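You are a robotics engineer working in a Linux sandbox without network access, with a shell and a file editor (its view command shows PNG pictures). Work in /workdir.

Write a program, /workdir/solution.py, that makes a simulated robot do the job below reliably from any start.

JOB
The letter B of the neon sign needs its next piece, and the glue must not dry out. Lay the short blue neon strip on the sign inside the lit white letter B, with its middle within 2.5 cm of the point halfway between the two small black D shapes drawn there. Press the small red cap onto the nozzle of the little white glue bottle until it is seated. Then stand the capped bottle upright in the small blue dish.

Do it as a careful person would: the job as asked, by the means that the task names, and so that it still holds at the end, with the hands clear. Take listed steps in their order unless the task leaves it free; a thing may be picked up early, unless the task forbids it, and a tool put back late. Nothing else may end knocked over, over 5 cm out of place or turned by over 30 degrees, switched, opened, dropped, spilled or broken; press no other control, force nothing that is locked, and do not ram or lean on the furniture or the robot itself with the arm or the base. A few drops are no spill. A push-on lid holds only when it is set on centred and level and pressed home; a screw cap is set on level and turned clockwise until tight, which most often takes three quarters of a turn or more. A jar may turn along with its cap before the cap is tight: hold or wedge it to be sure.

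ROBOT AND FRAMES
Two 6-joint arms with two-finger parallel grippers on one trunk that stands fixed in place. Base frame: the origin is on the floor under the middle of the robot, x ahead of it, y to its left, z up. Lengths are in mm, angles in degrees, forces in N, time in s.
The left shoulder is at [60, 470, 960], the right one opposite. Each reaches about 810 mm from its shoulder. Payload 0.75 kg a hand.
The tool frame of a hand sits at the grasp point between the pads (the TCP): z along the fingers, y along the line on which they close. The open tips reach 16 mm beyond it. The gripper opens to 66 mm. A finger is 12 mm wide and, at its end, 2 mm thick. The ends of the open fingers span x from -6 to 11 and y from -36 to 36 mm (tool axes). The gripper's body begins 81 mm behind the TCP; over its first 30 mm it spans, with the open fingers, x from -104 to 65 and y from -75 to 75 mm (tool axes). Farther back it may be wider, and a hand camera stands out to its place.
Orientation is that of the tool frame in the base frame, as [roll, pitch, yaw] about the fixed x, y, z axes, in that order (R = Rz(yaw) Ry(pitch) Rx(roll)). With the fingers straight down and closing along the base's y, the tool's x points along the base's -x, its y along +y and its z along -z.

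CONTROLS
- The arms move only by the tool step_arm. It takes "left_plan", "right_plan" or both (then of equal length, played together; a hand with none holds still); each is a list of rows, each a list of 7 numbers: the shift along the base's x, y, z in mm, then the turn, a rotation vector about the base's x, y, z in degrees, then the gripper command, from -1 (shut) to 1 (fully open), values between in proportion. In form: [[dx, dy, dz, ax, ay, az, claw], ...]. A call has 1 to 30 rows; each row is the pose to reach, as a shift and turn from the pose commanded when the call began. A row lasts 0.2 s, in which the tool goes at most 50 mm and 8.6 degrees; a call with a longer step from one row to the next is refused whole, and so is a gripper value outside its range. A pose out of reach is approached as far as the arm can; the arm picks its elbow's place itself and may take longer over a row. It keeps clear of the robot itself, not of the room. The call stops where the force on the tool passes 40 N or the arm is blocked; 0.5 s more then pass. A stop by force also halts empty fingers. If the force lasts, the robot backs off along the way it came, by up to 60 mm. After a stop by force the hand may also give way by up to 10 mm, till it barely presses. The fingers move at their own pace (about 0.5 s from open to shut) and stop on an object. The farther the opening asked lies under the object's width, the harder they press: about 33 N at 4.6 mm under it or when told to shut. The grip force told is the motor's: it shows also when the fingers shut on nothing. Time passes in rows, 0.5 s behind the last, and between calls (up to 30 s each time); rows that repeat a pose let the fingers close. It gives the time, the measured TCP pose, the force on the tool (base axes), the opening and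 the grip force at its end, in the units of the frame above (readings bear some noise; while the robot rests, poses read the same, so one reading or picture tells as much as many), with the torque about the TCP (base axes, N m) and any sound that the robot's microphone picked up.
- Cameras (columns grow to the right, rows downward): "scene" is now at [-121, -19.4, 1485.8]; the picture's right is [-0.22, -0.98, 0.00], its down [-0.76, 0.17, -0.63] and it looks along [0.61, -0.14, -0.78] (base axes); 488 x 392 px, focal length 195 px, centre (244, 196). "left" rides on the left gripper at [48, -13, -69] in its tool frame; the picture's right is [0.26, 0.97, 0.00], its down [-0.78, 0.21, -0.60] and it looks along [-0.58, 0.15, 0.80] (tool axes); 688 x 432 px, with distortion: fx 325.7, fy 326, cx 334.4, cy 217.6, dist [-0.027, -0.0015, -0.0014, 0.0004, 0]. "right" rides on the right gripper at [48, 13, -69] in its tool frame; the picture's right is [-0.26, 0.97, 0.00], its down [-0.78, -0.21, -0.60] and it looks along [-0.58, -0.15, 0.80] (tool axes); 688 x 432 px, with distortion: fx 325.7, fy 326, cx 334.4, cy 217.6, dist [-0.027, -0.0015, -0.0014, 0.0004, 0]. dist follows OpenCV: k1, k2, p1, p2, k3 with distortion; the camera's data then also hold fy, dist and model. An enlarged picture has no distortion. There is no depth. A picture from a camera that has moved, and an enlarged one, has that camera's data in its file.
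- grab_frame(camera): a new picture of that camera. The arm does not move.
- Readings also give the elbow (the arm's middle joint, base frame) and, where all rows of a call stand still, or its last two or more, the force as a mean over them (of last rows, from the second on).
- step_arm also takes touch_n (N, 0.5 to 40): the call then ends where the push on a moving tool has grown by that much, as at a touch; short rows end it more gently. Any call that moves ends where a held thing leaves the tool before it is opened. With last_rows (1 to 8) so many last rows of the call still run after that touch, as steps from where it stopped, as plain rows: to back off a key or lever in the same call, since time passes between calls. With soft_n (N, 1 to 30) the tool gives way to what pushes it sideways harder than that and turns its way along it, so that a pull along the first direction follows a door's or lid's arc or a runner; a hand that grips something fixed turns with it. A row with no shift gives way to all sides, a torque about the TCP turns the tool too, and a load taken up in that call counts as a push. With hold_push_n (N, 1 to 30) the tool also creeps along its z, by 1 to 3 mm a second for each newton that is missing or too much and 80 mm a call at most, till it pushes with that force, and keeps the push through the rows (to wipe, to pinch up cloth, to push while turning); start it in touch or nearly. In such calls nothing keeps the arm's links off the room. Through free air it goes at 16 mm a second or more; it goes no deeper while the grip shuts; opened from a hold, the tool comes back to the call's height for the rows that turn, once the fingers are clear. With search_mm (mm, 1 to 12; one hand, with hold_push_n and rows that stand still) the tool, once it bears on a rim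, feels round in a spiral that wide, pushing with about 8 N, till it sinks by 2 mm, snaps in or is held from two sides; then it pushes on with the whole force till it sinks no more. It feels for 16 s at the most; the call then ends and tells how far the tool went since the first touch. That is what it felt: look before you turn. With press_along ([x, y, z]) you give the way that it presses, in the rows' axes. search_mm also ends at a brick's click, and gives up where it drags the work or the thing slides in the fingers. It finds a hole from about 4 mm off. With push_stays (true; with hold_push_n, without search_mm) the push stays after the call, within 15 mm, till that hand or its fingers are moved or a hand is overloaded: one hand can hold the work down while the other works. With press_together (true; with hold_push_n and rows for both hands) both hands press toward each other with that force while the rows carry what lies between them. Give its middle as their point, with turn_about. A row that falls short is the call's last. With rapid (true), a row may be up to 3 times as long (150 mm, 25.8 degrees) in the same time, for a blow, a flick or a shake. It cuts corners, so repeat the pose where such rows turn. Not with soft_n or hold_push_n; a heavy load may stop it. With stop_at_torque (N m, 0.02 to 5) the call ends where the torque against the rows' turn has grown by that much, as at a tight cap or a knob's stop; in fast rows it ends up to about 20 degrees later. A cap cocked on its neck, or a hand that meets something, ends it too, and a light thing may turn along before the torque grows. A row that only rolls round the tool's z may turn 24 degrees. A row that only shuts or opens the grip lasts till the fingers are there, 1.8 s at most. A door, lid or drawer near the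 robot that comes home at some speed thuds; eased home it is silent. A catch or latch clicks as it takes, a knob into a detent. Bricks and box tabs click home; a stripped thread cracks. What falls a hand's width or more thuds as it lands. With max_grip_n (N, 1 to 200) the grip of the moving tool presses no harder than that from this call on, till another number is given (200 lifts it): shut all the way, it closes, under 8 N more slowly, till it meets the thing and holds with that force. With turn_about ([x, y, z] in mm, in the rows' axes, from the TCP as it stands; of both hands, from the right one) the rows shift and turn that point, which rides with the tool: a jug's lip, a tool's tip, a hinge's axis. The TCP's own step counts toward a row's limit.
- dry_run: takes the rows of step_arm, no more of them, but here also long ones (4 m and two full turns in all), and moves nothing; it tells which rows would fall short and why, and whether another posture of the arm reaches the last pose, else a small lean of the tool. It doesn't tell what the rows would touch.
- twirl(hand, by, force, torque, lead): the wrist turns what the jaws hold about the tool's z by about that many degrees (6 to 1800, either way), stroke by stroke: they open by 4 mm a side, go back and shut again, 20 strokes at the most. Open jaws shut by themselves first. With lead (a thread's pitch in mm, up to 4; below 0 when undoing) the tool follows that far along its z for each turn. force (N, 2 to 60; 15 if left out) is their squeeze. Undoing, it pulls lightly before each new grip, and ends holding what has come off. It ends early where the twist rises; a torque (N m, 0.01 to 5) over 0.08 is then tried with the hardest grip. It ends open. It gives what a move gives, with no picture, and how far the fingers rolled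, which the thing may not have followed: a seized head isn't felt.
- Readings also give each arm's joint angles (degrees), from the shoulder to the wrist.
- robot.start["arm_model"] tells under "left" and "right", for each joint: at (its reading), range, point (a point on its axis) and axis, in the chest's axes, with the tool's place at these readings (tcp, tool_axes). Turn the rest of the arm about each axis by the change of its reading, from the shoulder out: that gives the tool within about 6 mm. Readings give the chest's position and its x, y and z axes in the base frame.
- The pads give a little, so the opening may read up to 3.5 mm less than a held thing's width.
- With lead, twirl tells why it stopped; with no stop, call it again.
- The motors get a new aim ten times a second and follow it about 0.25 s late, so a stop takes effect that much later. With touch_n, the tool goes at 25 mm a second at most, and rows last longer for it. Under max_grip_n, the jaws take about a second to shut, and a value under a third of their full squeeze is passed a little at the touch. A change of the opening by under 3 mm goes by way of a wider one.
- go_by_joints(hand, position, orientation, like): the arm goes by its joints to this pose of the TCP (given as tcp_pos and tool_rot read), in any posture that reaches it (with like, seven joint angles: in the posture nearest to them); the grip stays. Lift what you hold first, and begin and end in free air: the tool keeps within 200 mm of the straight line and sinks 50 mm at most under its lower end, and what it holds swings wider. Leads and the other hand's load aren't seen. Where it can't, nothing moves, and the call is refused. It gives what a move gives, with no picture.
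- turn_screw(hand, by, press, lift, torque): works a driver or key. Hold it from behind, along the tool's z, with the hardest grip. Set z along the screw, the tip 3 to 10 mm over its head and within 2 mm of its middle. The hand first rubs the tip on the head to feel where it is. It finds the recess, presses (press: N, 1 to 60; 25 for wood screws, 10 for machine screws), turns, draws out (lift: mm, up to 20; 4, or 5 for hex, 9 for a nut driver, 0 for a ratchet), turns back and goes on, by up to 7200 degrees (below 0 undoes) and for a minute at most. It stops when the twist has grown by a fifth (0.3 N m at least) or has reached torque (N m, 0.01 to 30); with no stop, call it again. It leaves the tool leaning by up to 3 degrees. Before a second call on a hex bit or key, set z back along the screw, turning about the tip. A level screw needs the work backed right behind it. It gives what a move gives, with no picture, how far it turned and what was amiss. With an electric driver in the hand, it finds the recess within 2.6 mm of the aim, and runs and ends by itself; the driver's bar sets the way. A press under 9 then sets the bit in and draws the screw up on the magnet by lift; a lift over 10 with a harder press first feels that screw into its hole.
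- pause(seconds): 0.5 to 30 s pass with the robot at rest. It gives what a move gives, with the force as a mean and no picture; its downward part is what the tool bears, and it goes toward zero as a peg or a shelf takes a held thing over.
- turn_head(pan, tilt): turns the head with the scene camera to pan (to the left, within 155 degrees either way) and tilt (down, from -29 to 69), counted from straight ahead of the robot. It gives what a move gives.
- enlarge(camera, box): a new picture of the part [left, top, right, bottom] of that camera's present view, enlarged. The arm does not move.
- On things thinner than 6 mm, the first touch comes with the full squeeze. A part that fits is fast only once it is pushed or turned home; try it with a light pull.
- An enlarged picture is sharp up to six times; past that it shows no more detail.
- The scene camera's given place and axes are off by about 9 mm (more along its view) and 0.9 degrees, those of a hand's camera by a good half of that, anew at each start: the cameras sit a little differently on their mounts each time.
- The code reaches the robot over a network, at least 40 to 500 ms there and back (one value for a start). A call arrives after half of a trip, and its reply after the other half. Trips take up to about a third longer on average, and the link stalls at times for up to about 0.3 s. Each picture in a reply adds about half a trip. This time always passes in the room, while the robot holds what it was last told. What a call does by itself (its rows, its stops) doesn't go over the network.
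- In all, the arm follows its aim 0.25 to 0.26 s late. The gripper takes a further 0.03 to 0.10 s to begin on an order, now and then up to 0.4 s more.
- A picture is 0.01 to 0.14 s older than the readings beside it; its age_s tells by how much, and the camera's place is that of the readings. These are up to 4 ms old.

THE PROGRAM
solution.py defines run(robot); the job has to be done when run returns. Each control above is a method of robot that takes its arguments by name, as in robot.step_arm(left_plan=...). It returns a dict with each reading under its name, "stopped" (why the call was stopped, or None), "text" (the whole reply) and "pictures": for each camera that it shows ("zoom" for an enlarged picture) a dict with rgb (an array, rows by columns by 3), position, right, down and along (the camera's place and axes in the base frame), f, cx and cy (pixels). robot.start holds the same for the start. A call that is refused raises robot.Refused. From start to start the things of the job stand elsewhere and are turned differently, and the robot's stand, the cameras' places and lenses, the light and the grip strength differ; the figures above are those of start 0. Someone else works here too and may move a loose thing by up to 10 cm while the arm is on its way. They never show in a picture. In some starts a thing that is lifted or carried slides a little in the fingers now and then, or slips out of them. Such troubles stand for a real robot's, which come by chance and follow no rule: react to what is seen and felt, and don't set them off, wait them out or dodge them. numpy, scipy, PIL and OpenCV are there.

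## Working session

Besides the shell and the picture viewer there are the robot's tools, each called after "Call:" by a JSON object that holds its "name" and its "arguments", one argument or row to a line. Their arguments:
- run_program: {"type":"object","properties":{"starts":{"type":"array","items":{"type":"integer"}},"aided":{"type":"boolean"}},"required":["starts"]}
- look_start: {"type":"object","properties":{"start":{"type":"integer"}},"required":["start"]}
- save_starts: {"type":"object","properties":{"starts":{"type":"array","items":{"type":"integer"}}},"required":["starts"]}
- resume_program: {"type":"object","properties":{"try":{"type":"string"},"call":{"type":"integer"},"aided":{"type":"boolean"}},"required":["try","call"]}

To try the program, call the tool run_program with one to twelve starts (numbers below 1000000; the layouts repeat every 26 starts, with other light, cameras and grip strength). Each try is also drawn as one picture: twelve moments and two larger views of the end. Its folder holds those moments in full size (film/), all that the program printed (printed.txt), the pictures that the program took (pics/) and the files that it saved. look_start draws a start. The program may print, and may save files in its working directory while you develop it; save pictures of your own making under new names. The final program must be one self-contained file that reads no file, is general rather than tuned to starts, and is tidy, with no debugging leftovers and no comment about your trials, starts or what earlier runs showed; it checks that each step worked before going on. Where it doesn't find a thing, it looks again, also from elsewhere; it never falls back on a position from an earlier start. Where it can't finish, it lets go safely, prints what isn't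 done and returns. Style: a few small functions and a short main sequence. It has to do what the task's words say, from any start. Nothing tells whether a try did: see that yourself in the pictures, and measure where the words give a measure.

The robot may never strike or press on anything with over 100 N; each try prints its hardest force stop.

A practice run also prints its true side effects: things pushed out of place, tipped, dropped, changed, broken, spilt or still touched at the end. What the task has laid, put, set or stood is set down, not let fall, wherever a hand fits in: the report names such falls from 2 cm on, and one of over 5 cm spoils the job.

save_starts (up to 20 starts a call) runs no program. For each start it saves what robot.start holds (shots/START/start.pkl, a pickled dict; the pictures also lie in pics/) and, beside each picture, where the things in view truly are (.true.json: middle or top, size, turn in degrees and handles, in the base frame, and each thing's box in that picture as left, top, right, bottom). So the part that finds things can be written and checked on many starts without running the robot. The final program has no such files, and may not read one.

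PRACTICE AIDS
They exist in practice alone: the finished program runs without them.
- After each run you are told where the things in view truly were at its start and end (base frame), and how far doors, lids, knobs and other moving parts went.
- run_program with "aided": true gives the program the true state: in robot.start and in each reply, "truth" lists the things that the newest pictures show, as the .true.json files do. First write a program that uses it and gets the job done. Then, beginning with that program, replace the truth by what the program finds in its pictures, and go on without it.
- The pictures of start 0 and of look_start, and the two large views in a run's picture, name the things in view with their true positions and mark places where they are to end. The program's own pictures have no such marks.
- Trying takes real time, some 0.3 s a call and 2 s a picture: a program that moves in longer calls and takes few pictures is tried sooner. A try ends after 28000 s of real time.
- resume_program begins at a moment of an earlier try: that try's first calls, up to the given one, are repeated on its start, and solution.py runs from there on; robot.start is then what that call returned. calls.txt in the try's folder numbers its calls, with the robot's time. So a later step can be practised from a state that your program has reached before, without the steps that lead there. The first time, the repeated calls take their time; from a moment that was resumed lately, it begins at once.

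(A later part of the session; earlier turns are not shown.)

Call:
{"name": "run_program", "arguments": {
  "starts": [94,95,96,97,98,99,100,101,102,103]
}}

```text
start 94: the program ran to its end; ended at 438 s after 195 calls; force stops 0; side effects: none; picture: runs/033_start94/film.png
truly, at the start (base frame, mm): blue neon piece middle [578.0, -120.0, 860.0], turned 0.0 degrees; neon sign middle [578.0, -526.0, 857.0], turned -90.0 degrees; glue bottle middle [379.0, -18.0, 890.0], turned -88.0 degrees; dish for end caps top [398.0, 141.0, 854.0], turned 98.0 degrees; glue cap middle [380.0, -160.0, 866.0], turned -90.0 degrees; nearly used up roll of clear tape middle [572.0, -22.0, 873.0], turned -90.0 degrees; tube of solder wire middle [500.0, 270.0, 857.0], turned -4.0 degrees; short jack lead middle [579.0, 66.0, 852.0]; yellow bottle top middle [576.0, -2.0, 855.0], turned -90.0 degrees; iron cord middle [617.0, 40.0, 888.0]; yellow and black pliers middle [622.0, -271.0, 859.0], turned -67.0 degrees; power jack with screw terminals middle [612.0, 71.0, 856.0], turned 160.0 degrees; silicone end cap middle [350.0, -493.0, 857.0], turned -120.0 degrees; moving handle of the yellow and black pliers middle [637.0, -258.0, 859.0], turned to -0.0 degrees (shut 0.0, open 32.0); grinding wheel middle [373.0, 445.0, 915.0], turned to 0.0 degrees (shut 0.0, open 360.0); orange side pliers middle [655.0, 122.0, 855.0], turned 11.0 degrees
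truly, at the end (base frame, mm): blue neon piece middle [516.0, -209.0, 860.0], turned 14.0 degrees; neon sign middle [578.0, -526.0, 857.0], turned -90.0 degrees; glue bottle middle [397.0, 141.0, 894.0], turned -68.0 degrees; dish for end caps top [398.0, 141.0, 854.0], turned 98.0 degrees; grinding wheel middle [373.0, 445.0, 915.0], turned to 0.0 degrees (shut 0.0, open 360.0); glue cap middle [397.0, 141.0, 921.0], turned -65.0 degrees; silicone end cap middle [350.0, -493.0, 857.0], turned -120.0 degrees; cap of the black marker middle [538.0, 407.0, 986.0], turned -152.0 degrees; cap of the white paint marker middle [547.0, 426.0, 1006.0], turned -155.0 degrees; tube of solder wire middle [500.0, 270.0, 857.0], turned -4.0 degrees; cap of the green capped pen middle [588.0, 423.0, 1000.0], turned -169.0 degrees; white pen cup top [568.0, 388.0, 854.0], turned -90.0 degrees; neon flex end middle [361.0, -626.0, 865.0]; longer bendable neon piece middle [534.0, -482.0, 860.0], turned -96.0 degrees
truly, parts that move: moving handle of the yellow and black pliers turns from 0 (shut) to 32 (open) degrees: -0 at the start, -0 to -0 on the way, -0 at the end; grinding wheel turns from 0 (shut) to 360 (open) degrees: 0 at the start, 0 to 0 on the way, 0 at the end; moving handle of the orange side pliers turns from 0 (shut) to 32 (open) degrees: 0 at the start, 0 to 0 on the way, 0 at the end; temperature dial turns from 0 (shut) to 270 (open) degrees: 180 at the start, 180 to 180 on the way, 180 at the end; soldering station switch turns from -12 (shut) to 12 (open) degrees: 12 at the start, 12 to 12 on the way, 12 at the end; moving handle of the black side pliers turns from 0 (shut) to 32 (open) degrees: 0 at the start, 0 to 0 on the way, 0 at the end; moving handle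 of the long nose pliers turns from 0 (shut) to 32 (open) degrees: 0 at the start, 0 to 0 on the way, 0 at the end

start 95: the program ran to its end; ended at 409 s after 197 calls; force stops 0; side effects: none; picture: runs/033_start95/film.png
truly, at the start (base frame, mm): blue neon piece middle [528.0, 30.0, 860.0], turned 0.0 degrees; neon sign middle [528.0, -376.0, 857.0], turned -90.0 degrees; glue bottle middle [370.0, 80.0, 890.0], turned -90.0 degrees; dish for end caps top [384.0, 183.0, 854.0], turned -24.0 degrees; glue cap middle [330.0, -10.0, 866.0], turned -90.0 degrees; nearly used up roll of clear tape middle [522.0, 128.0, 873.0], turned -90.0 degrees; yellow bottle top middle [526.0, 148.0, 855.0], turned -90.0 degrees; short jack lead middle [529.0, 216.0, 852.0]; iron cord middle [567.0, 190.0, 888.0]; silicone end cap middle [300.0, -343.0, 857.0], turned -120.0 degrees; power jack with screw terminals middle [562.0, 221.0, 856.0], turned 160.0 degrees; tube of solder wire middle [450.0, 420.0, 857.0], turned -4.0 degrees; yellow and black pliers middle [572.0, -121.0, 859.0], turned -67.0 degrees; orange side pliers middle [605.0, 272.0, 855.0], turned 11.0 degrees; moving handle of the orange side pliers middle [593.0, 292.0, 855.0], turned to 0.0 degrees (shut 0.0, open 32.0); moving handle of the yellow and black pliers middle [587.0, -108.0, 859.0], turned to -0.0 degrees (shut 0.0, open 32.0)
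truly, at the end (base frame, mm): blue neon piece middle [463.0, -60.0, 860.0], turned -27.0 degrees; neon sign middle [528.0, -376.0, 857.0], turned -90.0 degrees; glue bottle middle [382.0, 185.0, 894.0], turned -76.0 degrees; dish for end caps top [384.0, 183.0, 854.0], turned -24.0 degrees; silicone end cap middle [300.0, -343.0, 857.0], turned -120.0 degrees; glue cap middle [382.0, 185.0, 921.0], turned -65.0 degrees; neon flex end middle [311.0, -476.0, 865.0]; tube of solder wire middle [450.0, 420.0, 857.0], turned -4.0 degrees; segment middle [483.0, -344.0, 860.0], turned to 0.0 degrees (shut -60.0, open 60.0); longer bendable neon piece middle [484.0, -332.0, 860.0], turned -96.0 degrees; segment middle [482.0, -354.0, 860.0], turned to 0.0 degrees (shut -60.0, open 60.0); segment middle [481.0, -364.0, 860.0], turned to 0.0 degrees (shut -60.0, open 60.0); grinding wheel middle [323.0, 595.0, 915.0], turned to 0.0 degrees (shut 0.0, open 360.0); short jack lead middle [529.0, 216.0, 852.0]; nearly used up roll of clear tape middle [522.0, 128.0, 873.0], turned -90.0 degrees; iron cord middle [567.0, 190.0, 888.0]
truly, parts that move: moving handle of the orange side pliers turns from 0 (shut) to 32 (open) degrees: 0 at the start, 0 to 0 on the way, 0 at the end; moving handle of the yellow and black pliers turns from 0 (shut) to 32 (open) degrees: -0 at the start, -0 to -0 on the way, 0 at the end; grinding wheel turns from 0 (shut) to 360 (open) degrees: 0 at the start, 0 to 0 on the way, 0 at the end; soldering station switch turns from -12 (shut) to 12 (open) degrees: 12 at the start, 12 to 12 on the way, 12 at the end; segment turns from -60 (shut) to 60 (open) degrees: 0 at the start, 0 to 0 on the way, 0 at the end; segment turns from -60 (shut) to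 60 (open) degrees: 0 at the start, 0 to 0 on the way, 0 at the end; segment turns from -60 (shut) to 60 (open) degrees: 0 at the start, 0 to 0 on the way, 0 at the end; temperature dial turns from 0 (shut) to 270 (open) degrees: 180 at the start, 180 to 180 on the way, 180 at the end

start 96: the program ran to its end; ended at 380 s after 208 calls; force stops 0; side effects: none; picture: runs/033_start96/film.png
truly, at the start (base frame, mm): blue neon piece middle [628.0, -70.0, 860.0], turned 0.0 degrees; neon sign middle [628.0, -476.0, 857.0], turned -90.0 degrees; glue bottle middle [470.0, 13.0, 890.0], turned -156.0 degrees; dish for end caps top [457.0, 148.0, 854.0], turned 91.0 degrees; neon flex end middle [410.0, -576.0, 865.0]; neon flex coil middle [544.0, -819.0, 888.0], turned -90.0 degrees; glue cap middle [430.0, -110.0, 866.0], turned -90.0 degrees; nearly used up roll of clear tape middle [622.0, 28.0, 873.0], turned -90.0 degrees; short jack lead middle [629.0, 116.0, 852.0]; tube of solder wire middle [550.0, 320.0, 857.0], turned -4.0 degrees; iron cord middle [667.0, 90.0, 888.0]; battery strip tester middle [490.0, -1080.0, 870.0], turned -90.0 degrees; power jack with screw terminals middle [662.0, 121.0, 856.0], turned 160.0 degrees
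truly, at the end (base frame, mm): blue neon piece middle [569.0, -157.0, 860.0], turned 7.0 degrees; neon sign middle [628.0, -476.0, 857.0], turned -90.0 degrees; glue bottle middle [455.0, 151.0, 894.0], turned -152.0 degrees; dish for end caps top [457.0, 148.0, 854.0], turned 91.0 degrees; grinding wheel middle [423.0, 495.0, 915.0], turned to 0.0 degrees (shut 0.0, open 360.0); silicone end cap middle [400.0, -443.0, 857.0], turned -120.0 degrees; glue cap middle [455.0, 151.0, 921.0], turned -80.0 degrees; tube of solder wire middle [550.0, 320.0, 857.0], turned -4.0 degrees; neon flex end middle [410.0, -576.0, 865.0]; white pen cup top [618.0, 438.0, 854.0], turned -90.0 degrees; longer bendable neon piece middle [584.0, -432.0, 860.0], turned -96.0 degrees; segment middle [583.0, -444.0, 860.0], turned to 0.0 degrees (shut -60.0, open 60.0)
truly, parts that move: grinding wheel turns from 0 (shut) to 360 (open) degrees: 0 at the start, 0 to 0 on the way, 0 at the end; moving handle of the orange side pliers turns from 0 (shut) to 32 (open) degrees: 0 at the start, 0 to 0 on the way, 0 at the end; soldering station switch turns from -12 (shut) to 12 (open) degrees: 12 at the start, 12 to 12 on the way, 12 at the end; temperature dial turns from 0 (shut) to 270 (open) degrees: 180 at the start, 180 to 180 on the way, 180 at the end; moving handle of the yellow and black pliers turns from 0 (shut) to 32 (open) degrees: -0 at the start, -0 to -0 on the way, 0 at the end; segment turns from -60 (shut) to 60 (open) degrees: 0 at the start, 0 to 0 on the way, 0 at the end; segment turns from -60 (shut) to 60 (open) degrees: 0 at the start, 0 to 0 on the way, 0 at the end; segment turns from -60 (shut) to 60 (open) degrees: 0 at the start, 0 to 0 on the way, 0 at the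 end

start 97: the program ran to its end; ended at 412 s after 203 calls; force stops 0; side effects: none; picture: runs/033_start97/film.png
truly, at the start (base frame, mm): blue neon piece middle [628.0, -70.0, 860.0], turned 0.0 degrees; neon sign middle [628.0, -476.0, 857.0], turned -90.0 degrees; glue bottle middle [439.0, 9.0, 890.0], turned -35.0 degrees; dish for end caps top [455.0, 106.0, 854.0], turned 88.0 degrees; glue cap middle [430.0, -110.0, 866.0], turned -90.0 degrees; nearly used up roll of clear tape middle [622.0, 28.0, 873.0], turned -90.0 degrees; short jack lead middle [629.0, 116.0, 852.0]; tube of solder wire middle [550.0, 320.0, 857.0], turned -4.0 degrees; iron cord middle [667.0, 90.0, 888.0]
truly, at the end (base frame, mm): blue neon piece middle [567.0, -160.0, 860.0], turned 12.0 degrees; neon sign middle [628.0, -476.0, 857.0], turned -90.0 degrees; glue bottle middle [455.0, 107.0, 894.0], turned -29.0 degrees; dish for end caps top [455.0, 106.0, 854.0], turned 88.0 degrees; silicone end cap middle [400.0, -443.0, 857.0], turned -120.0 degrees; grinding wheel middle [423.0, 495.0, 915.0], turned to 0.0 degrees (shut 0.0, open 360.0); glue cap middle [455.0, 107.0, 921.0], turned -35.0 degrees; neon flex end middle [410.0, -576.0, 865.0]; cap of the black marker middle [588.0, 457.0, 986.0], turned -152.0 degrees; tube of solder wire middle [550.0, 320.0, 857.0], turned -4.0 degrees; longer bendable neon piece middle [584.0, -432.0, 860.0], turned -96.0 degrees; segment middle [583.0, -444.0, 860.0], turned to 0.0 degrees (shut -60.0, open 60.0); segment middle [582.0, -454.0, 860.0], turned to 0.0 degrees (shut -60.0, open 60.0); white pen cup top [618.0, 438.0, 854.0], turned -90.0 degrees
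truly, parts that move: grinding wheel turns from 0 (shut) to 360 (open) degrees: 0 at the start, 0 to 0 on the way, 0 at the end; moving handle of the orange side pliers turns from 0 (shut) to 32 (open) degrees: 0 at the start, 0 to 0 on the way, 0 at the end; segment turns from -60 (shut) to 60 (open) degrees: 0 at the start, 0 to 0 on the way, 0 at the end; soldering station switch turns from -12 (shut) to 12 (open) degrees: 12 at the start, 12 to 12 on the way, 12 at the end; temperature dial turns from 0 (shut) to 270 (open) degrees: 180 at the start, 180 to 180 on the way, 180 at the end; moving handle of the yellow and black pliers turns from 0 (shut) to 32 (open) degrees: -0 at the start, -0 to -0 on the way, -0 at the end; segment turns from -60 (shut) to 60 (open) degrees: 0 at the start, 0 to 0 on the way, 0 at the end; segment turns from -60 (shut) to 60 (open) degrees: 0 at the start, 0 to 0 on the way, 0 at the end

start 98: the program ran to its end; ended at 432 s after 246 calls; force stops 0; side effects: none; picture: runs/033_start98/film.png
truly, at the start (base frame, mm): blue neon piece middle [628.0, -120.0, 860.0], turned 0.0 degrees; neon sign middle [628.0, -526.0, 857.0], turned -90.0 degrees; glue bottle middle [434.0, 58.0, 890.0], turned 5.0 degrees; dish for end caps top [518.0, 26.0, 854.0], turned 76.0 degrees; glue cap middle [430.0, -160.0, 866.0], turned -90.0 degrees; tube of solder wire middle [550.0, 270.0, 857.0], turned -4.0 degrees; nearly used up roll of clear tape middle [622.0, -22.0, 873.0], turned -90.0 degrees; grinding wheel middle [423.0, 445.0, 915.0], turned to 0.0 degrees (shut 0.0, open 360.0); short jack lead middle [629.0, 66.0, 852.0]; yellow and black pliers middle [672.0, -271.0, 859.0], turned -67.0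 degrees; iron cord middle [667.0, 40.0, 888.0]; moving handle of the yellow and black pliers middle [687.0, -258.0, 859.0], turned to -0.0 degrees (shut 0.0, open 32.0)
truly, at the end (base frame, mm): blue neon piece middle [567.0, -208.0, 860.0], turned 13.0 degrees; neon sign middle [628.0, -526.0, 857.0], turned -90.0 degrees; glue bottle middle [517.0, 28.0, 894.0], turned 2.0 degrees; dish for end caps top [518.0, 26.0, 854.0], turned 75.0 degrees; grinding wheel middle [423.0, 445.0, 915.0], turned to 0.0 degrees (shut 0.0, open 360.0); silicone end cap middle [400.0, -493.0, 857.0], turned -120.0 degrees; tube of solder wire middle [550.0, 270.0, 857.0], turned -4.0 degrees; neon flex end middle [411.0, -626.0, 865.0]; white pen cup top [618.0, 388.0, 854.0], turned -90.0 degrees; glue cap middle [517.0, 28.0, 921.0], turned -52.0 degrees
truly, parts that move: grinding wheel turns from 0 (shut) to 360 (open) degrees: 0 at the start, 0 to 0 on the way, 0 at the end; moving handle of the yellow and black pliers turns from 0 (shut) to 32 (open) degrees: -0 at the start, -0 to -0 on the way, 0 at the end; moving handle of the orange side pliers turns from 0 (shut) to 32 (open) degrees: 0 at the start, 0 to 0 on the way, 0 at the end; soldering station switch turns from -12 (shut) to 12 (open) degrees: 12 at the start, 12 to 12 on the way, 12 at the end; temperature dial turns from 0 (shut) to 270 (open) degrees: 180 at the start, 180 to 180 on the way, 180 at the end; segment turns from -60 (shut) to 60 (open) degrees: 0 at the start, 0 to 0 on the way, 0 at the end; moving handle of the black side pliers turns from 0 (shut) to 32 (open) degrees: 0 at the start, 0 to 0 on the way, 0 at the end; segment turns from -60 (shut) to 60 (open) degrees: 0 at the start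, 0 to 0 on the way, 0 at the end

start 99: the program ran to its end; ended at 347 s after 173 calls; force stops 0; side effects: none; picture: runs/033_start99/film.png
truly, at the start (base frame, mm): blue neon piece middle [528.0, 80.0, 860.0], turned 0.0 degrees; neon sign middle [528.0, -326.0, 857.0], turned -90.0 degrees; glue bottle middle [370.0, 130.0, 890.0], turned -90.0 degrees; dish for end caps top [389.0, 224.0, 854.0], turned 43.0 degrees; glue cap middle [330.0, 40.0, 866.0], turned -90.0 degrees; nearly used up roll of clear tape middle [522.0, 178.0, 873.0], turned -90.0 degrees; silicone end cap middle [300.0, -293.0, 857.0], turned -120.0 degrees; yellow bottle top middle [526.0, 198.0, 855.0], turned -90.0 degrees; yellow and black pliers middle [572.0, -71.0, 859.0], turned -67.0 degrees; iron cord middle [567.0, 240.0, 888.0]; short jack lead middle [529.0, 266.0, 852.0]; moving handle of the yellow and black pliers middle [587.0, -58.0, 859.0], turned to -0.0 degrees (shut 0.0, open 32.0); power jack with screw terminals middle [562.0, 271.0, 856.0], turned 160.0 degrees; black side pliers middle [622.0, -143.0, 859.0], turned -93.0 degrees; tube of solder wire middle [450.0, 470.0, 857.0], turned -4.0 degrees; orange side pliers middle [605.0, 322.0, 855.0], turned 11.0 degrees
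truly, at the end (base frame, mm): blue neon piece middle [465.0, -12.0, 860.0], turned -18.0 degrees; neon sign middle [528.0, -326.0, 857.0], turned -90.0 degrees; glue bottle middle [389.0, 224.0, 894.0], turned -81.0 degrees; dish for end caps top [389.0, 224.0, 854.0], turned 43.0 degrees; silicone end cap middle [300.0, -293.0, 857.0], turned -120.0 degrees; glue cap middle [389.0, 224.0, 921.0], turned -83.0 degrees; neon flex end middle [311.0, -426.0, 865.0]; segment middle [481.0, -314.0, 860.0], turned to 0.0 degrees (shut -60.0, open 60.0); segment middle [482.0, -304.0, 860.0], turned to 0.0 degrees (shut -60.0, open 60.0); segment middle [483.0, -294.0, 860.0], turned to 0.0 degrees (shut -60.0, open 60.0); longer bendable neon piece middle [484.0, -282.0, 860.0], turned -96.0 degrees; grinding wheel middle [323.0, 645.0, 915.0], turned to 0.0 degrees (shut 0.0, open 360.0); nearly used up roll of clear tape middle [522.0, 178.0, 873.0], turned -90.0 degrees; yellow bottle top middle [526.0, 198.0, 855.0], turned -90.0 degrees; iron cord middle [567.0, 240.0, 888.0]; moving handle of the orange side pliers middle [593.0, 342.0, 855.0], turned to 0.0 degrees (shut 0.0, open 32.0)
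truly, parts that move: moving handle of the yellow and black pliers turns from 0 (shut) to 32 (open) degrees: -0 at the start, -0 to -0 on the way, 0 at the end; grinding wheel turns from 0 (shut) to 360 (open) degrees: 0 at the start, 0 to 0 on the way, 0 at the end; moving handle of the orange side pliers turns from 0 (shut) to 32 (open) degrees: 0 at the start, 0 to 0 on the way, 0 at the end; soldering station switch turns from -12 (shut) to 12 (open) degrees: 12 at the start, 12 to 12 on the way, 12 at the end; moving handle of the black side pliers turns from 0 (shut) to 32 (open) degrees: 0 at the start, 0 to 0 on the way, 0 at the end; segment turns from -60 (shut) to 60 (open) degrees: 0 at the start, 0 to 0 on the way, 0 at the end; segment turns from -60 (shut) to 60 (open) degrees: 0 at the start, 0 to 0 on the way, 0 at the end; segment turns from -60 (shut) to 60 (open) degrees: 0 at the start, 0 to 0 on the way, 0 at the end

start 100: the program ran to its end; ended at 318 s after 169 calls; force stops 0; side effects: none; picture: runs/033_start100/film.png
truly, at the start (base frame, mm): neon sign middle [628.0, -526.0, 857.0], turned -90.0 degrees; glue bottle middle [470.0, -70.0, 890.0], turned -90.0 degrees; dish for end caps top [445.0, 17.0, 854.0], turned -164.0 degrees; glue cap middle [430.0, -160.0, 866.0], turned -90.0 degrees; silicone end cap middle [400.0, -493.0, 857.0], turned -120.0 degrees; yellow and black pliers middle [672.0, -271.0, 859.0], turned -67.0 degrees; longer bendable neon piece middle [584.0, -482.0, 860.0], turned -96.0 degrees; moving handle of the yellow and black pliers middle [687.0, -258.0, 859.0], turned to -0.0 degrees (shut 0.0, open 32.0); black side pliers middle [722.0, -343.0, 859.0], turned -93.0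 degrees; neon flex end middle [411.0, -626.0, 865.0]; nearly used up roll of clear tape middle [622.0, -22.0, 873.0], turned -90.0 degrees; tube of solder wire middle [550.0, 270.0, 857.0], turned -4.0 degrees; short jack lead middle [629.0, 66.0, 852.0]; moving handle of the black side pliers middle [740.0, -344.0, 859.0], turned to 0.0 degrees (shut 0.0, open 32.0); iron cord middle [667.0, 40.0, 888.0]; power jack with screw terminals middle [662.0, 71.0, 856.0], turned 160.0 degrees
truly, at the end (base frame, mm): blue neon piece middle [566.0, -207.0, 860.0], turned 16.0 degrees; neon sign middle [628.0, -526.0, 857.0], turned -90.0 degrees; glue bottle middle [442.0, 18.0, 894.0], turned -87.0 degrees; dish for end caps top [445.0, 17.0, 854.0], turned -164.0 degrees; grinding wheel middle [423.0, 445.0, 915.0], turned to 0.0 degrees (shut 0.0, open 360.0); silicone end cap middle [400.0, -493.0, 857.0], turned -120.0 degrees; tube of solder wire middle [550.0, 270.0, 857.0], turned -4.0 degrees; glue cap middle [442.0, 18.0, 921.0], turned -86.0 degrees; white pen cup top [618.0, 388.0, 854.0], turned -90.0 degrees; neon flex end middle [411.0, -626.0, 865.0]
truly, parts that move: moving handle of the yellow and black pliers turns from 0 (shut) to 32 (open) degrees: -0 at the start, -0 to -0 on the way, -0 at the end; moving handle of the black side pliers turns from 0 (shut) to 32 (open) degrees: 0 at the start, 0 to 0 on the way, 0 at the end; grinding wheel turns from 0 (shut) to 360 (open) degrees: 0 at the start, 0 to 0 on the way, 0 at the end; moving handle of the orange side pliers turns from 0 (shut) to 32 (open) degrees: 0 at the start, 0 to 0 on the way, 0 at the end; soldering station switch turns from -12 (shut) to 12 (open) degrees: 12 at the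 start, 12 to 12 on the way, 12 at the end; temperature dial turns from 0 (shut) to 270 (open) degrees: 180 at the start, 180 to 180 on the way, 180 at the end; segment turns from -60 (shut) to 60 (open) degrees: 0 at the start, 0 to 0 on the way, 0 at the end; segment turns from -60 (shut) to 60 (open) degrees: 0 at the start, 0 to 0 on the way, 0 at the end

start 101: the program ran to its end; ended at 431 s after 192 calls; force stops 0; side effects: none; picture: runs/033_start101/film.png
truly, at the start (base frame, mm): blue neon piece middle [578.0, -70.0, 860.0], turned 0.0 degrees; neon sign middle [578.0, -476.0, 857.0], turned -90.0 degrees; glue bottle middle [422.0, 2.0, 890.0], turned 9.0 degrees; dish for end caps top [393.0, 97.0, 854.0], turned -147.0 degrees; neon flex end middle [361.0, -576.0, 865.0]; neon flex coil middle [494.0, -819.0, 888.0], turned -90.0 degrees; glue cap middle [380.0, -110.0, 866.0], turned -90.0 degrees; nearly used up roll of clear tape middle [572.0, 28.0, 873.0], turned -90.0 degrees; short jack lead middle [579.0, 116.0, 852.0]; tube of solder wire middle [500.0, 320.0, 857.0], turned -4.0 degrees; iron cord middle [617.0, 90.0, 888.0]; power jack with screw terminals middle [612.0, 121.0, 856.0], turned 160.0 degrees; battery strip tester middle [440.0, -1080.0, 870.0], turned -90.0 degrees; orange side pliers middle [655.0, 172.0, 855.0], turned 11.0 degrees; moving handle of the orange side pliers middle [643.0, 192.0, 855.0], turned to 0.0 degrees (shut 0.0, open 32.0); grinding wheel middle [373.0, 495.0, 915.0], turned to 0.0 degrees (shut 0.0, open 360.0)
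truly, at the end (base frame, mm): blue neon piece middle [516.0, -158.0, 860.0], turned 18.0 degrees; neon sign middle [578.0, -476.0, 857.0], turned -90.0 degrees; glue bottle middle [390.0, 100.0, 894.0], turned 10.0 degrees; dish for end caps top [393.0, 97.0, 854.0], turned -147.0 degrees; grinding wheel middle [373.0, 495.0, 915.0], turned to 0.0 degrees (shut 0.0, open 360.0); silicone end cap middle [350.0, -443.0, 857.0], turned -120.0 degrees; glue cap middle [390.0, 100.0, 921.0], turned -92.0 degrees; cap of the black marker middle [538.0, 457.0, 986.0], turned -152.0 degrees; tube of solder wire middle [500.0, 320.0, 857.0], turned -4.0 degrees; cap of the white paint marker middle [547.0, 476.0, 1006.0], turned -155.0 degrees; neon flex end middle [361.0, -576.0, 865.0]; white pen cup top [568.0, 438.0, 854.0], turned -90.0 degrees; longer bendable neon piece middle [534.0, -432.0, 860.0], turned -96.0 degrees; segment middle [533.0, -444.0, 860.0], turned to 0.0 degrees (shut -60.0, open 60.0); segment middle [532.0, -454.0, 860.0], turned to 0.0 degrees (shut -60.0, open 60.0); segment middle [531.0, -464.0, 860.0], turned to 0.0 degrees (shut -60.0, open 60.0)
truly, parts that move: moving handle of the orange side pliers turns from 0 (shut) to 32 (open) degrees: 0 at the start, 0 to 0 on the way, 0 at the end; grinding wheel turns from 0 (shut) to 360 (open) degrees: 0 at the start, 0 to 0 on the way, 0 at the end; soldering station switch turns from -12 (shut) to 12 (open) degrees: 12 at the start, 12 to 12 on the way, 12 at the end; temperature dial turns from 0 (shut) to 270 (open) degrees: 180 at the start, 180 to 180 on the way, 180 at the end; segment turns from -60 (shut) to 60 (open) degrees: 0 at the start, 0 to 0 on the way, 0 at the end; moving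 handle of the yellow and black pliers turns from 0 (shut) to 32 (open) degrees: -0 at the start, -0 to -0 on the way, -0 at the end; segment turns from -60 (shut) to 60 (open) degrees: 0 at the start, 0 to 0 on the way, 0 at the end; segment turns from -60 (shut) to 60 (open) degrees: 0 at the start, 0 to 0 on the way, 0 at the end

start 102: the program ran to its end; ended at 384 s after 192 calls; force stops 0; side effects: none; picture: runs/033_start102/film.png
truly, at the start (base frame, mm): blue neon piece middle [578.0, -20.0, 860.0], turned 0.0 degrees; neon sign middle [578.0, -426.0, 857.0], turned -90.0 degrees; glue bottle middle [367.0, 78.0, 890.0], turned 172.0 degrees; dish for end caps top [396.0, 172.0, 854.0], turned 170.0 degrees; glue cap middle [380.0, -60.0, 866.0], turned -90.0 degrees; silicone end cap middle [350.0, -393.0, 857.0], turned -120.0 degrees; nearly used up roll of clear tape middle [572.0, 78.0, 873.0], turned -90.0 degrees; short jack lead middle [579.0, 166.0, 852.0]; iron cord middle [617.0, 140.0, 888.0]; yellow and black pliers middle [622.0, -171.0, 859.0], turned -67.0 degrees; power jack with screw terminals middle [612.0, 171.0, 856.0], turned 160.0 degrees; tube of solder wire middle [500.0, 370.0, 857.0], turned -4.0 degrees; moving handle of the yellow and black pliers middle [637.0, -158.0, 859.0], turned to -0.0 degrees (shut 0.0, open 32.0)
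truly, at the end (base frame, mm): blue neon piece middle [520.0, -108.0, 860.0], turned 9.0 degrees; neon sign middle [578.0, -426.0, 857.0], turned -90.0 degrees; glue bottle middle [394.0, 172.0, 894.0], turned -176.0 degrees; dish for end caps top [396.0, 172.0, 854.0], turned 170.0 degrees; glue cap middle [394.0, 172.0, 921.0], turned -70.0 degrees; silicone end cap middle [350.0, -393.0, 857.0], turned -120.0 degrees; grinding wheel middle [373.0, 545.0, 915.0], turned to 0.0 degrees (shut 0.0, open 360.0); neon flex end middle [360.0, -526.0, 865.0]; tube of solder wire middle [500.0, 370.0, 857.0], turned -4.0 degrees; longer bendable neon piece middle [534.0, -382.0, 860.0], turned -96.0 degrees; segment middle [533.0, -394.0, 860.0], turned to 0.0 degrees (shut -60.0, open 60.0); segment middle [532.0, -404.0, 860.0], turned to 0.0 degrees (shut -60.0, open 60.0); segment middle [531.0, -415.0, 860.0], turned to 0.0 degrees (shut -60.0, open 60.0); short jack lead middle [579.0, 166.0, 852.0]
truly, parts that move: moving handle of the yellow and black pliers turns from 0 (shut) to 32 (open) degrees: -0 at the start, -0 to -0 on the way, -0 at the end; grinding wheel turns from 0 (shut) to 360 (open) degrees: 0 at the start, 0 to 0 on the way, 0 at the end; moving handle of the orange side pliers turns from 0 (shut) to 32 (open) degrees: 0 at the start, 0 to 0 on the way, 0 at the end; soldering station switch turns from -12 (shut) to 12 (open) degrees: 12 at the start, 12 to 12 on the way, 12 at the end; temperature dial turns from 0 (shut) to 270 (open) degrees: 180 at the start, 180 to 180 on the way, 180 at the end; segment turns from -60 (shut) to 60 (open) degrees: 0 at the start, 0 to 0 on the way, 0 at the end; segment turns from -60 (shut) to 60 (open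) degrees: 0 at the start, 0 to 0 on the way, 0 at the end; segment turns from -60 (shut) to 60 (open) degrees: 0 at the start, 0 to 0 on the way, 0 at the end

start 103: the program ran to its end; ended at 378 s after 198 calls; force stops 0; side effects: none; picture: runs/033_start103/film.png
truly, at the start (base frame, mm): blue neon piece middle [528.0, 30.0, 860.0], turned 0.0 degrees; neon sign middle [528.0, -376.0, 857.0], turned -90.0 degrees; glue bottle middle [359.0, 99.0, 890.0], turned 3.0 degrees; dish for end caps top [408.0, 182.0, 854.0], turned -151.0 degrees; glue cap middle [330.0, -10.0, 866.0], turned -90.0 degrees; nearly used up roll of clear tape middle [522.0, 128.0, 873.0], turned -90.0 degrees; silicone end cap middle [300.0, -343.0, 857.0], turned -120.0 degrees; yellow bottle top middle [526.0, 148.0, 855.0], turned -90.0 degrees; yellow and black pliers middle [572.0, -121.0, 859.0], turned -67.0 degrees; short jack lead middle [529.0, 216.0, 852.0]; iron cord middle [567.0, 190.0, 888.0]; moving handle of the yellow and black pliers middle [587.0, -108.0, 859.0], turned to -0.0 degrees (shut 0.0, open 32.0); power jack with screw terminals middle [562.0, 221.0, 856.0], turned 160.0 degrees; black side pliers middle [622.0, -193.0, 859.0], turned -93.0 degrees; tube of solder wire middle [450.0, 420.0, 857.0], turned -4.0 degrees; orange side pliers middle [605.0, 272.0, 855.0], turned 11.0 degrees
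truly, at the end (base frame, mm): blue neon piece middle [467.0, -62.0, 860.0], turned -29.0 degrees; neon sign middle [528.0, -376.0, 857.0], turned -90.0 degrees; glue bottle middle [408.0, 183.0, 894.0], turned 15.0 degrees; dish for end caps top [408.0, 182.0, 854.0], turned -152.0 degrees; silicone end cap middle [300.0, -343.0, 857.0], turned -120.0 degrees; glue cap middle [408.0, 183.0, 921.0], turned -65.0 degrees; neon flex end middle [311.0, -476.0, 865.0]; tube of solder wire middle [450.0, 420.0, 857.0], turned -4.0 degrees; longer bendable neon piece middle [484.0, -332.0, 860.0], turned -96.0 degrees; segment middle [483.0, -344.0, 860.0], turned to -0.0 degrees (shut -60.0, open 60.0); segment middle [482.0, -354.0, 860.0], turned to 0.0 degrees (shut -60.0, open 60.0); segment middle [481.0, -364.0, 860.0], turned to 0.0 degrees (shut -60.0, open 60.0); grinding wheel middle [323.0, 595.0, 915.0], turned to 0.0 degrees (shut 0.0, open 360.0); short jack lead middle [529.0, 216.0, 852.0]; nearly used up roll of clear tape middle [522.0, 128.0, 873.0], turned -90.0 degrees; iron cord middle [567.0, 190.0, 888.0]
truly, parts that move: moving handle of the yellow and black pliers turns from 0 (shut) to 32 (open) degrees: -0 at the start, -0 to -0 on the way, 0 at the end; grinding wheel turns from 0 (shut) to 360 (open) degrees: 0 at the start, 0 to 0 on the way, 0 at the end; moving handle of the orange side pliers turns from 0 (shut) to 32 (open) degrees: 0 at the start, 0 to 0 on the way, 0 at the end; soldering station switch turns from -12 (shut) to 12 (open) degrees: 12 at the start, 12 to 12 on the way, 12 at the end; segment turns from -60 (shut) to 60 (open) degrees: 0 at the start, 0 to 0 on the way, -0 at the end; segment turns from -60 (shut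) to 60 (open) degrees: 0 at the start, 0 to 0 on the way, 0 at the end; segment turns from -60 (shut) to 60 (open) degrees: 0 at the start, 0 to 0 on the way, 0 at the end; temperature dial turns from 0 (shut) to 270 (open) degrees: 180 at the start, 180 to 180 on the way, 180 at the end
```

```bash
cd /workdir && md5sum solution.py && wc -l solution.py && grep -nE "open\(|DEBUG|pickle|truth|\.load\(|imread|imwrite" solution.py; ls; ls tries 2>/dev/null | tail -20
```

```text
d6b8ecfd86c036752f921abd4ec8a10b  solution.py
1194 solution.py
__pycache__
an.py
boxfit.py
caltest.py
capt.py
colplot.py
colstat.py
dev.sh
errmodel.py
final.sh
gauge.py
lag.py
lag2.py
lagfit.py
lib0.py
mk.sh
off.py
pics
plane.py
plane2.py
plane3.py
pstat.py
resume.txt
runs
s0.txt
s1.txt
sfm.py
shots
show.sh
solution.py
solution_ok1.py
src
src_v1
src_v2
src_v3
start0
t.py
t_call.py
t_col.py
t_find.py
t_lie.py
t_lie2.py
t_scores.py
t_v.py
tab.py
tfind.py
tl.py
tmove.py
tplan.py
v
```

```bash
cd /workdir && ls runs | tail -12; d=$(ls -d runs/*033* | head -1); echo $d; ls $d | head -30; for p in $(find runs -path '*033*' -name printed.txt | sort); do echo "== $p"; cat $p | head -20; done
```

```text
032_start92
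032_start93
033_start100
033_start101
033_start102
033_start103
033_start94
033_start95
033_start96
033_start97
033_start98
033_start99
runs/033_start100
calls.txt
film
film.png
pics
printed.txt
solution.py
== runs/033_start100/printed.txt
== runs/033_start101/printed.txt
== runs/033_start102/printed.txt
== runs/033_start103/printed.txt
== runs/033_start94/printed.txt
== runs/033_start95/printed.txt
== runs/033_start96/printed.txt
== runs/033_start97/printed.txt
== runs/033_start98/printed.txt
== runs/033_start99/printed.txt
```

View /workdir/runs/033_start98/film.png

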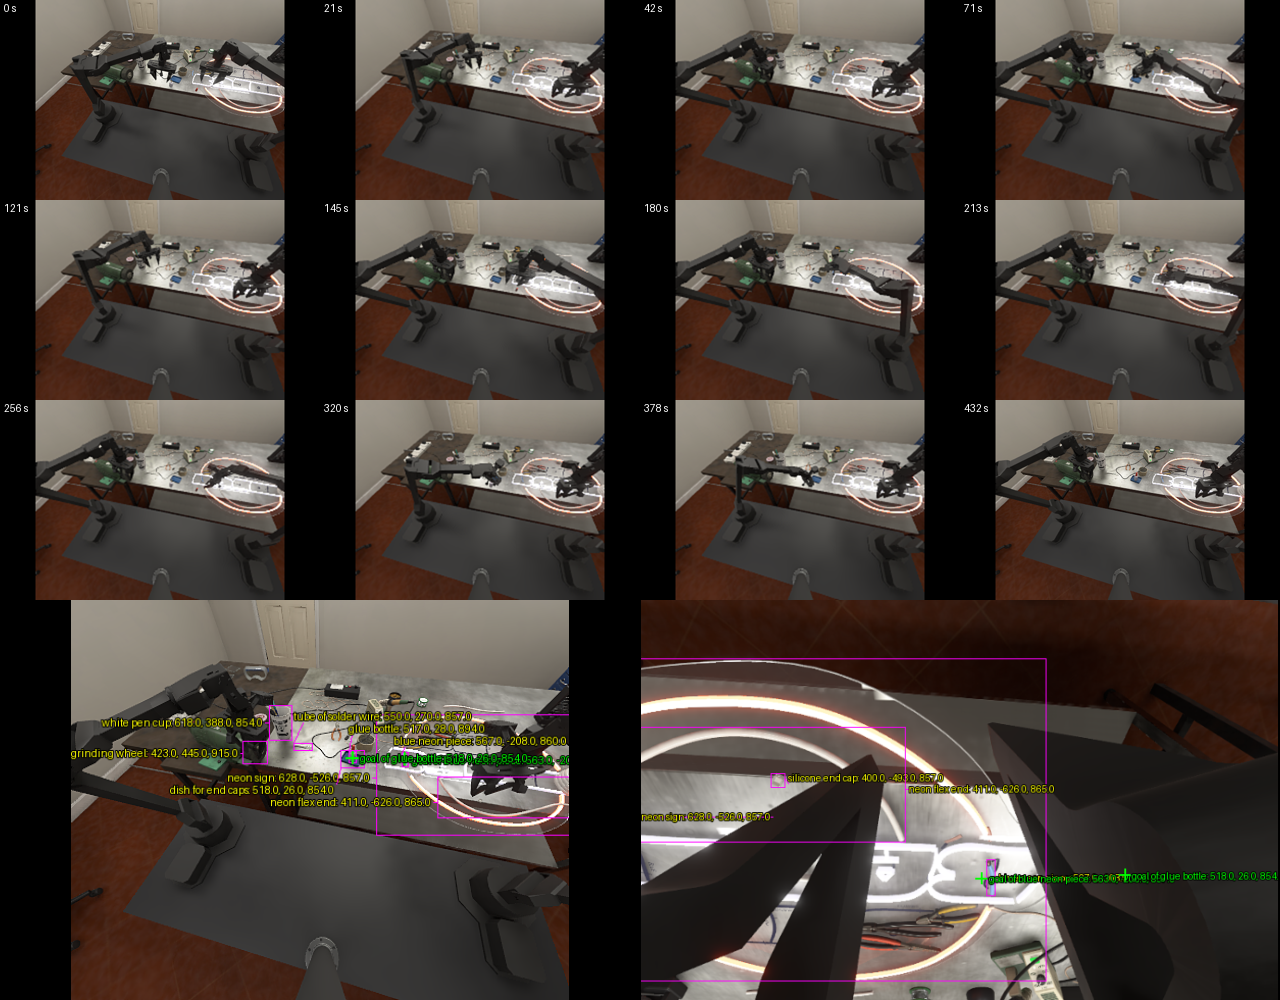

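```bash
cd /workdir && ls runs/033_start98/film; cut -c1-110 runs/033_start98/calls.txt | awk '{print}' | sed -n 1,250p | cut -c1-70 | paste - - | head -130
```

```text
00_0s.png
01_21s.png
02_42s.png
03_71s.png
04_121s.png
05_145s.png
06_180s.png
07_213s.png
08_256s.png
09_320s.png
10_378s.png
11_432s.png
1 2.8 s step_arm	2 5.2 s step_arm
3 7.4 s step_arm	4 7.4 s grab_frame
5 9.7 s step_arm	6 9.8 s grab_frame
7 14.4 s step_arm	8 14.5 s grab_frame
9 16.7 s step_arm	10 16.8 s grab_frame
11 20.8 s step_arm	12 20.9 s grab_frame
13 23.7 s step_arm	14 23.8 s grab_frame
15 26.2 s step_arm	16 26.3 s grab_frame
17 29.3 s step_arm	18 29.4 s grab_frame
19 34.5 s step_arm	20 34.5 s grab_frame
21 37.4 s step_arm	22 37.5 s grab_frame
23 41.5 s step_arm	24 43.7 s step_arm
25 43.8 s grab_frame	26 46.0 s step_arm
27 46.1 s grab_frame	28 50.8 s step_arm
29 50.8 s grab_frame	30 53.1 s step_arm
31 53.1 s grab_frame	32 57.2 s step_arm
33 57.3 s grab_frame	34 60.1 s step_arm
35 60.2 s grab_frame	36 62.6 s step_arm
37 62.7 s grab_frame	38 65.8 s step_arm
39 65.8 s grab_frame	40 71.1 s step_arm
41 71.1 s grab_frame	42 74.0 s step_arm
43 74.0 s grab_frame	44 104.5 s step_arm
45 107.3 s step_arm	46 107.3 s grab_frame
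47 109.6 s step_arm	48 109.7 s grab_frame
49 114.3 s step_arm	50 114.4 s grab_frame
51 116.7 s step_arm	52 116.7 s grab_frame
53 120.8 s step_arm	54 120.8 s grab_frame
55 123.7 s step_arm	56 123.8 s grab_frame
57 126.4 s step_arm	58 126.5 s grab_frame
59 129.3 s step_arm	60 129.4 s grab_frame
61 134.7 s step_arm	62 134.7 s grab_frame
63 137.6 s step_arm	64 137.7 s grab_frame
65 140.9 s step_arm	66 142.9 s step_arm
67 143.0 s grab_frame	68 145.2 s step_arm
69 145.3 s grab_frame	70 149.9 s step_arm
71 150.0 s grab_frame	72 152.0 s step_arm
73 152.1 s grab_frame	74 156.2 s step_arm
75 156.2 s grab_frame	76 159.3 s step_arm
77 159.3 s grab_frame	78 161.8 s step_arm
79 161.8 s grab_frame	80 164.9 s step_arm
81 164.9 s grab_frame	82 170.0 s step_arm
83 170.1 s grab_frame	84 172.9 s step_arm
85 173.0 s grab_frame	86 179.7 s step_arm
87 181.1 s step_arm	88 181.2 s enlarge
89 186.0 s step_arm	90 186.1 s enlarge
91 191.1 s step_arm	92 192.9 s step_arm
93 193.0 s enlarge	94 194.1 s step_arm
95 195.7 s step_arm	96 197.3 s step_arm
97 198.5 s step_arm	98 200.7 s step_arm
99 202.1 s step_arm	100 203.4 s step_arm
101 204.8 s step_arm	102 206.2 s step_arm
103 207.2 s step_arm	104 208.6 s step_arm
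105 209.8 s step_arm	106 211.2 s step_arm
107 212.0 s step_arm	108 213.2 s step_arm
109 214.5 s step_arm	110 215.3 s step_arm
111 216.7 s step_arm	112 217.5 s step_arm
113 218.9 s step_arm	114 220.1 s step_arm
115 221.1 s step_arm	116 222.4 s step_arm
117 223.8 s step_arm	118 226.0 s step_arm
119 228.2 s step_arm	120 228.2 s enlarge
121 232.7 s step_arm	122 233.7 s step_arm
123 233.7 s enlarge	124 235.7 s step_arm
125 239.8 s step_arm	126 239.9 s enlarge
127 244.2 s step_arm	128 244.3 s enlarge
129 248.8 s step_arm	130 250.4 s step_arm
131 250.5 s enlarge	132 255.6 s step_arm
133 255.7 s enlarge	134 259.3 s step_arm
135 260.9 s step_arm	136 261.0 s enlarge
137 262.9 s step_arm	138 264.3 s step_arm
139 265.7 s step_arm	140 266.6 s step_arm
141 268.9 s step_arm	142 270.3 s step_arm
143 271.7 s step_arm	144 272.9 s step_arm
145 274.3 s step_arm	146 275.6 s step_arm
147 277.0 s step_arm	148 278.5 s step_arm
149 279.9 s step_arm	150 281.2 s step_arm
151 281.3 s enlarge	152 281.6 s enlarge
153 283.1 s step_arm	154 284.1 s step_arm
155 285.2 s step_arm	156 286.6 s step_arm
157 287.8 s step_arm	158 288.8 s step_arm
159 290.2 s step_arm	160 290.9 s step_arm
161 292.1 s step_arm	162 293.3 s step_arm
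163 294.3 s step_arm	164 295.7 s step_arm
165 297.7 s step_arm	166 299.1 s step_arm
167 302.3 s step_arm	168 302.3 s enlarge
169 307.0 s step_arm	170 307.0 s enlarge
171 311.6 s step_arm	172 315.2 s step_arm
173 315.2 s enlarge	174 319.7 s step_arm
175 319.8 s enlarge	176 322.7 s step_arm
177 322.8 s enlarge	178 324.5 s step_arm
179 325.7 s step_arm	180 326.9 s step_arm
181 328.6 s step_arm	182 329.8 s step_arm
183 331.0 s step_arm	184 332.2 s step_arm
185 333.1 s step_arm	186 335.1 s step_arm
187 336.7 s step_arm	188 339.4 s step_arm
189 340.4 s step_arm	190 340.5 s enlarge
191 342.3 s step_arm	192 346.1 s step_arm
193 347.5 s step_arm	194 347.6 s enlarge
195 348.9 s step_arm	196 352.9 s step_arm
197 354.0 s step_arm	198 354.1 s enlarge
199 358.6 s step_arm	200 358.6 s enlarge
201 361.8 s step_arm	202 363.0 s step_arm
203 363.1 s enlarge	204 366.2 s step_arm
205 367.6 s step_arm	206 369.0 s step_arm
207 370.0 s step_arm	208 371.6 s step_arm
209 372.5 s step_arm	210 373.9 s step_arm
211 375.5 s step_arm	212 376.5 s step_arm
213 378.4 s step_arm	214 379.9 s step_arm
215 380.6 s step_arm	216 382.0 s step_arm
217 383.4 s step_arm	218 384.6 s step_arm
219 384.6 s enlarge	220 384.9 s enlarge
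221 386.5 s step_arm	222 387.3 s step_arm
223 388.5 s step_arm	224 389.9 s step_arm
225 390.6 s step_arm	226 391.6 s step_arm
227 393.0 s step_arm	228 395.0 s step_arm
229 397.2 s step_arm	230 399.6 s step_arm
231 399.6 s enlarge	232 403.9 s step_arm
233 403.9 s enlarge	234 408.1 s step_arm
235 409.1 s step_arm	236 409.2 s enlarge
237 413.2 s step_arm	238 413.3 s enlarge
239 417.6 s step_arm	240 421.4 s step_arm
241 422.4 s step_arm	242 422.4 s enlarge
243 426.9 s step_arm	244 426.9 s enlarge
245 428.3 s step_arm	246 432.2 s step_arm
```

```bash
cd /workdir && cat > /tmp/m.py <<'E'
import glob
from PIL import Image, ImageDraw
W,H=320,240
M=Image.new('RGB',(W*5,H*4))
for i,s in enumerate(range(94,104)):
    ps=sorted(glob.glob(f'runs/033_start{s}/pics/*zoom*.png'))
    last=ps[-1]
    # the last close-up of the strip: taken from calls before the cap is fetched
    im=Image.open(last).convert('RGB'); im.thumbnail((W,H))
    d=ImageDraw.Draw(im); d.text((3,3),f'{s} '+last.split('/')[-1],fill=(255,255,0))
    M.paste(im,((i%5)*W,(i//5)*H))
    f=Image.open(f'runs/033_start{s}/film.png').convert('RGB').crop((640,600,1280,1000)); f.thumbnail((W,H))
    ImageDraw.Draw(f).text((3,3),str(s),fill=(255,255,0))
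    M.paste(f,((i%5)*W,(2+i//5)*H))
M.save('v/final033.png')
E
python3 /tmp/m.py
```

```text
(no output)
```

View /workdir/v/final033.png

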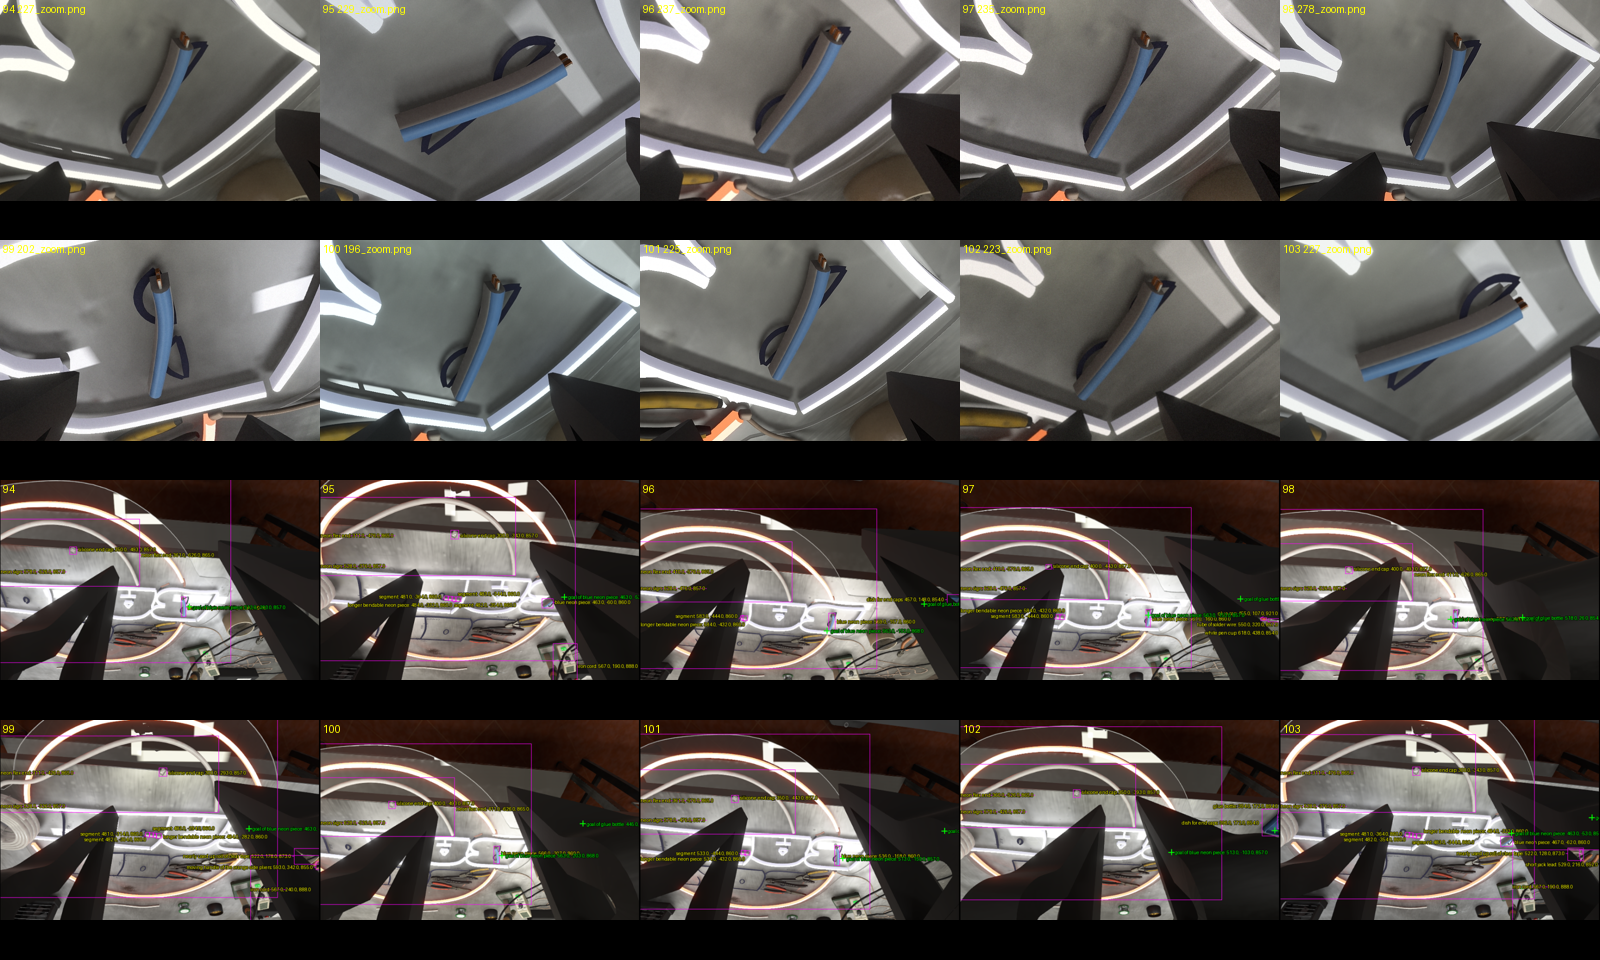

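```bash
cd /workdir && cat > /tmp/m.py <<'E'
import glob
from PIL import Image, ImageDraw
W,H=320,210
M=Image.new('RGB',(W*5,H*4))
for i,s in enumerate(range(94,104)):
    ps=sorted(glob.glob(f'runs/033_start{s}/pics/*zoom*.png'))
    for k,p in enumerate((ps[-4],ps[-5])):
        im=Image.open(p).convert('RGB'); im.thumbnail((W,H))
        ImageDraw.Draw(im).text((3,3),f'{s} '+p.split('/')[-1],fill=(255,255,0))
        M.paste(im,((i%5)*W,(2*k+i//5)*H))
M.save('v/final033b.png')
E
python3 /tmp/m.py
```

```text
(no output)
```

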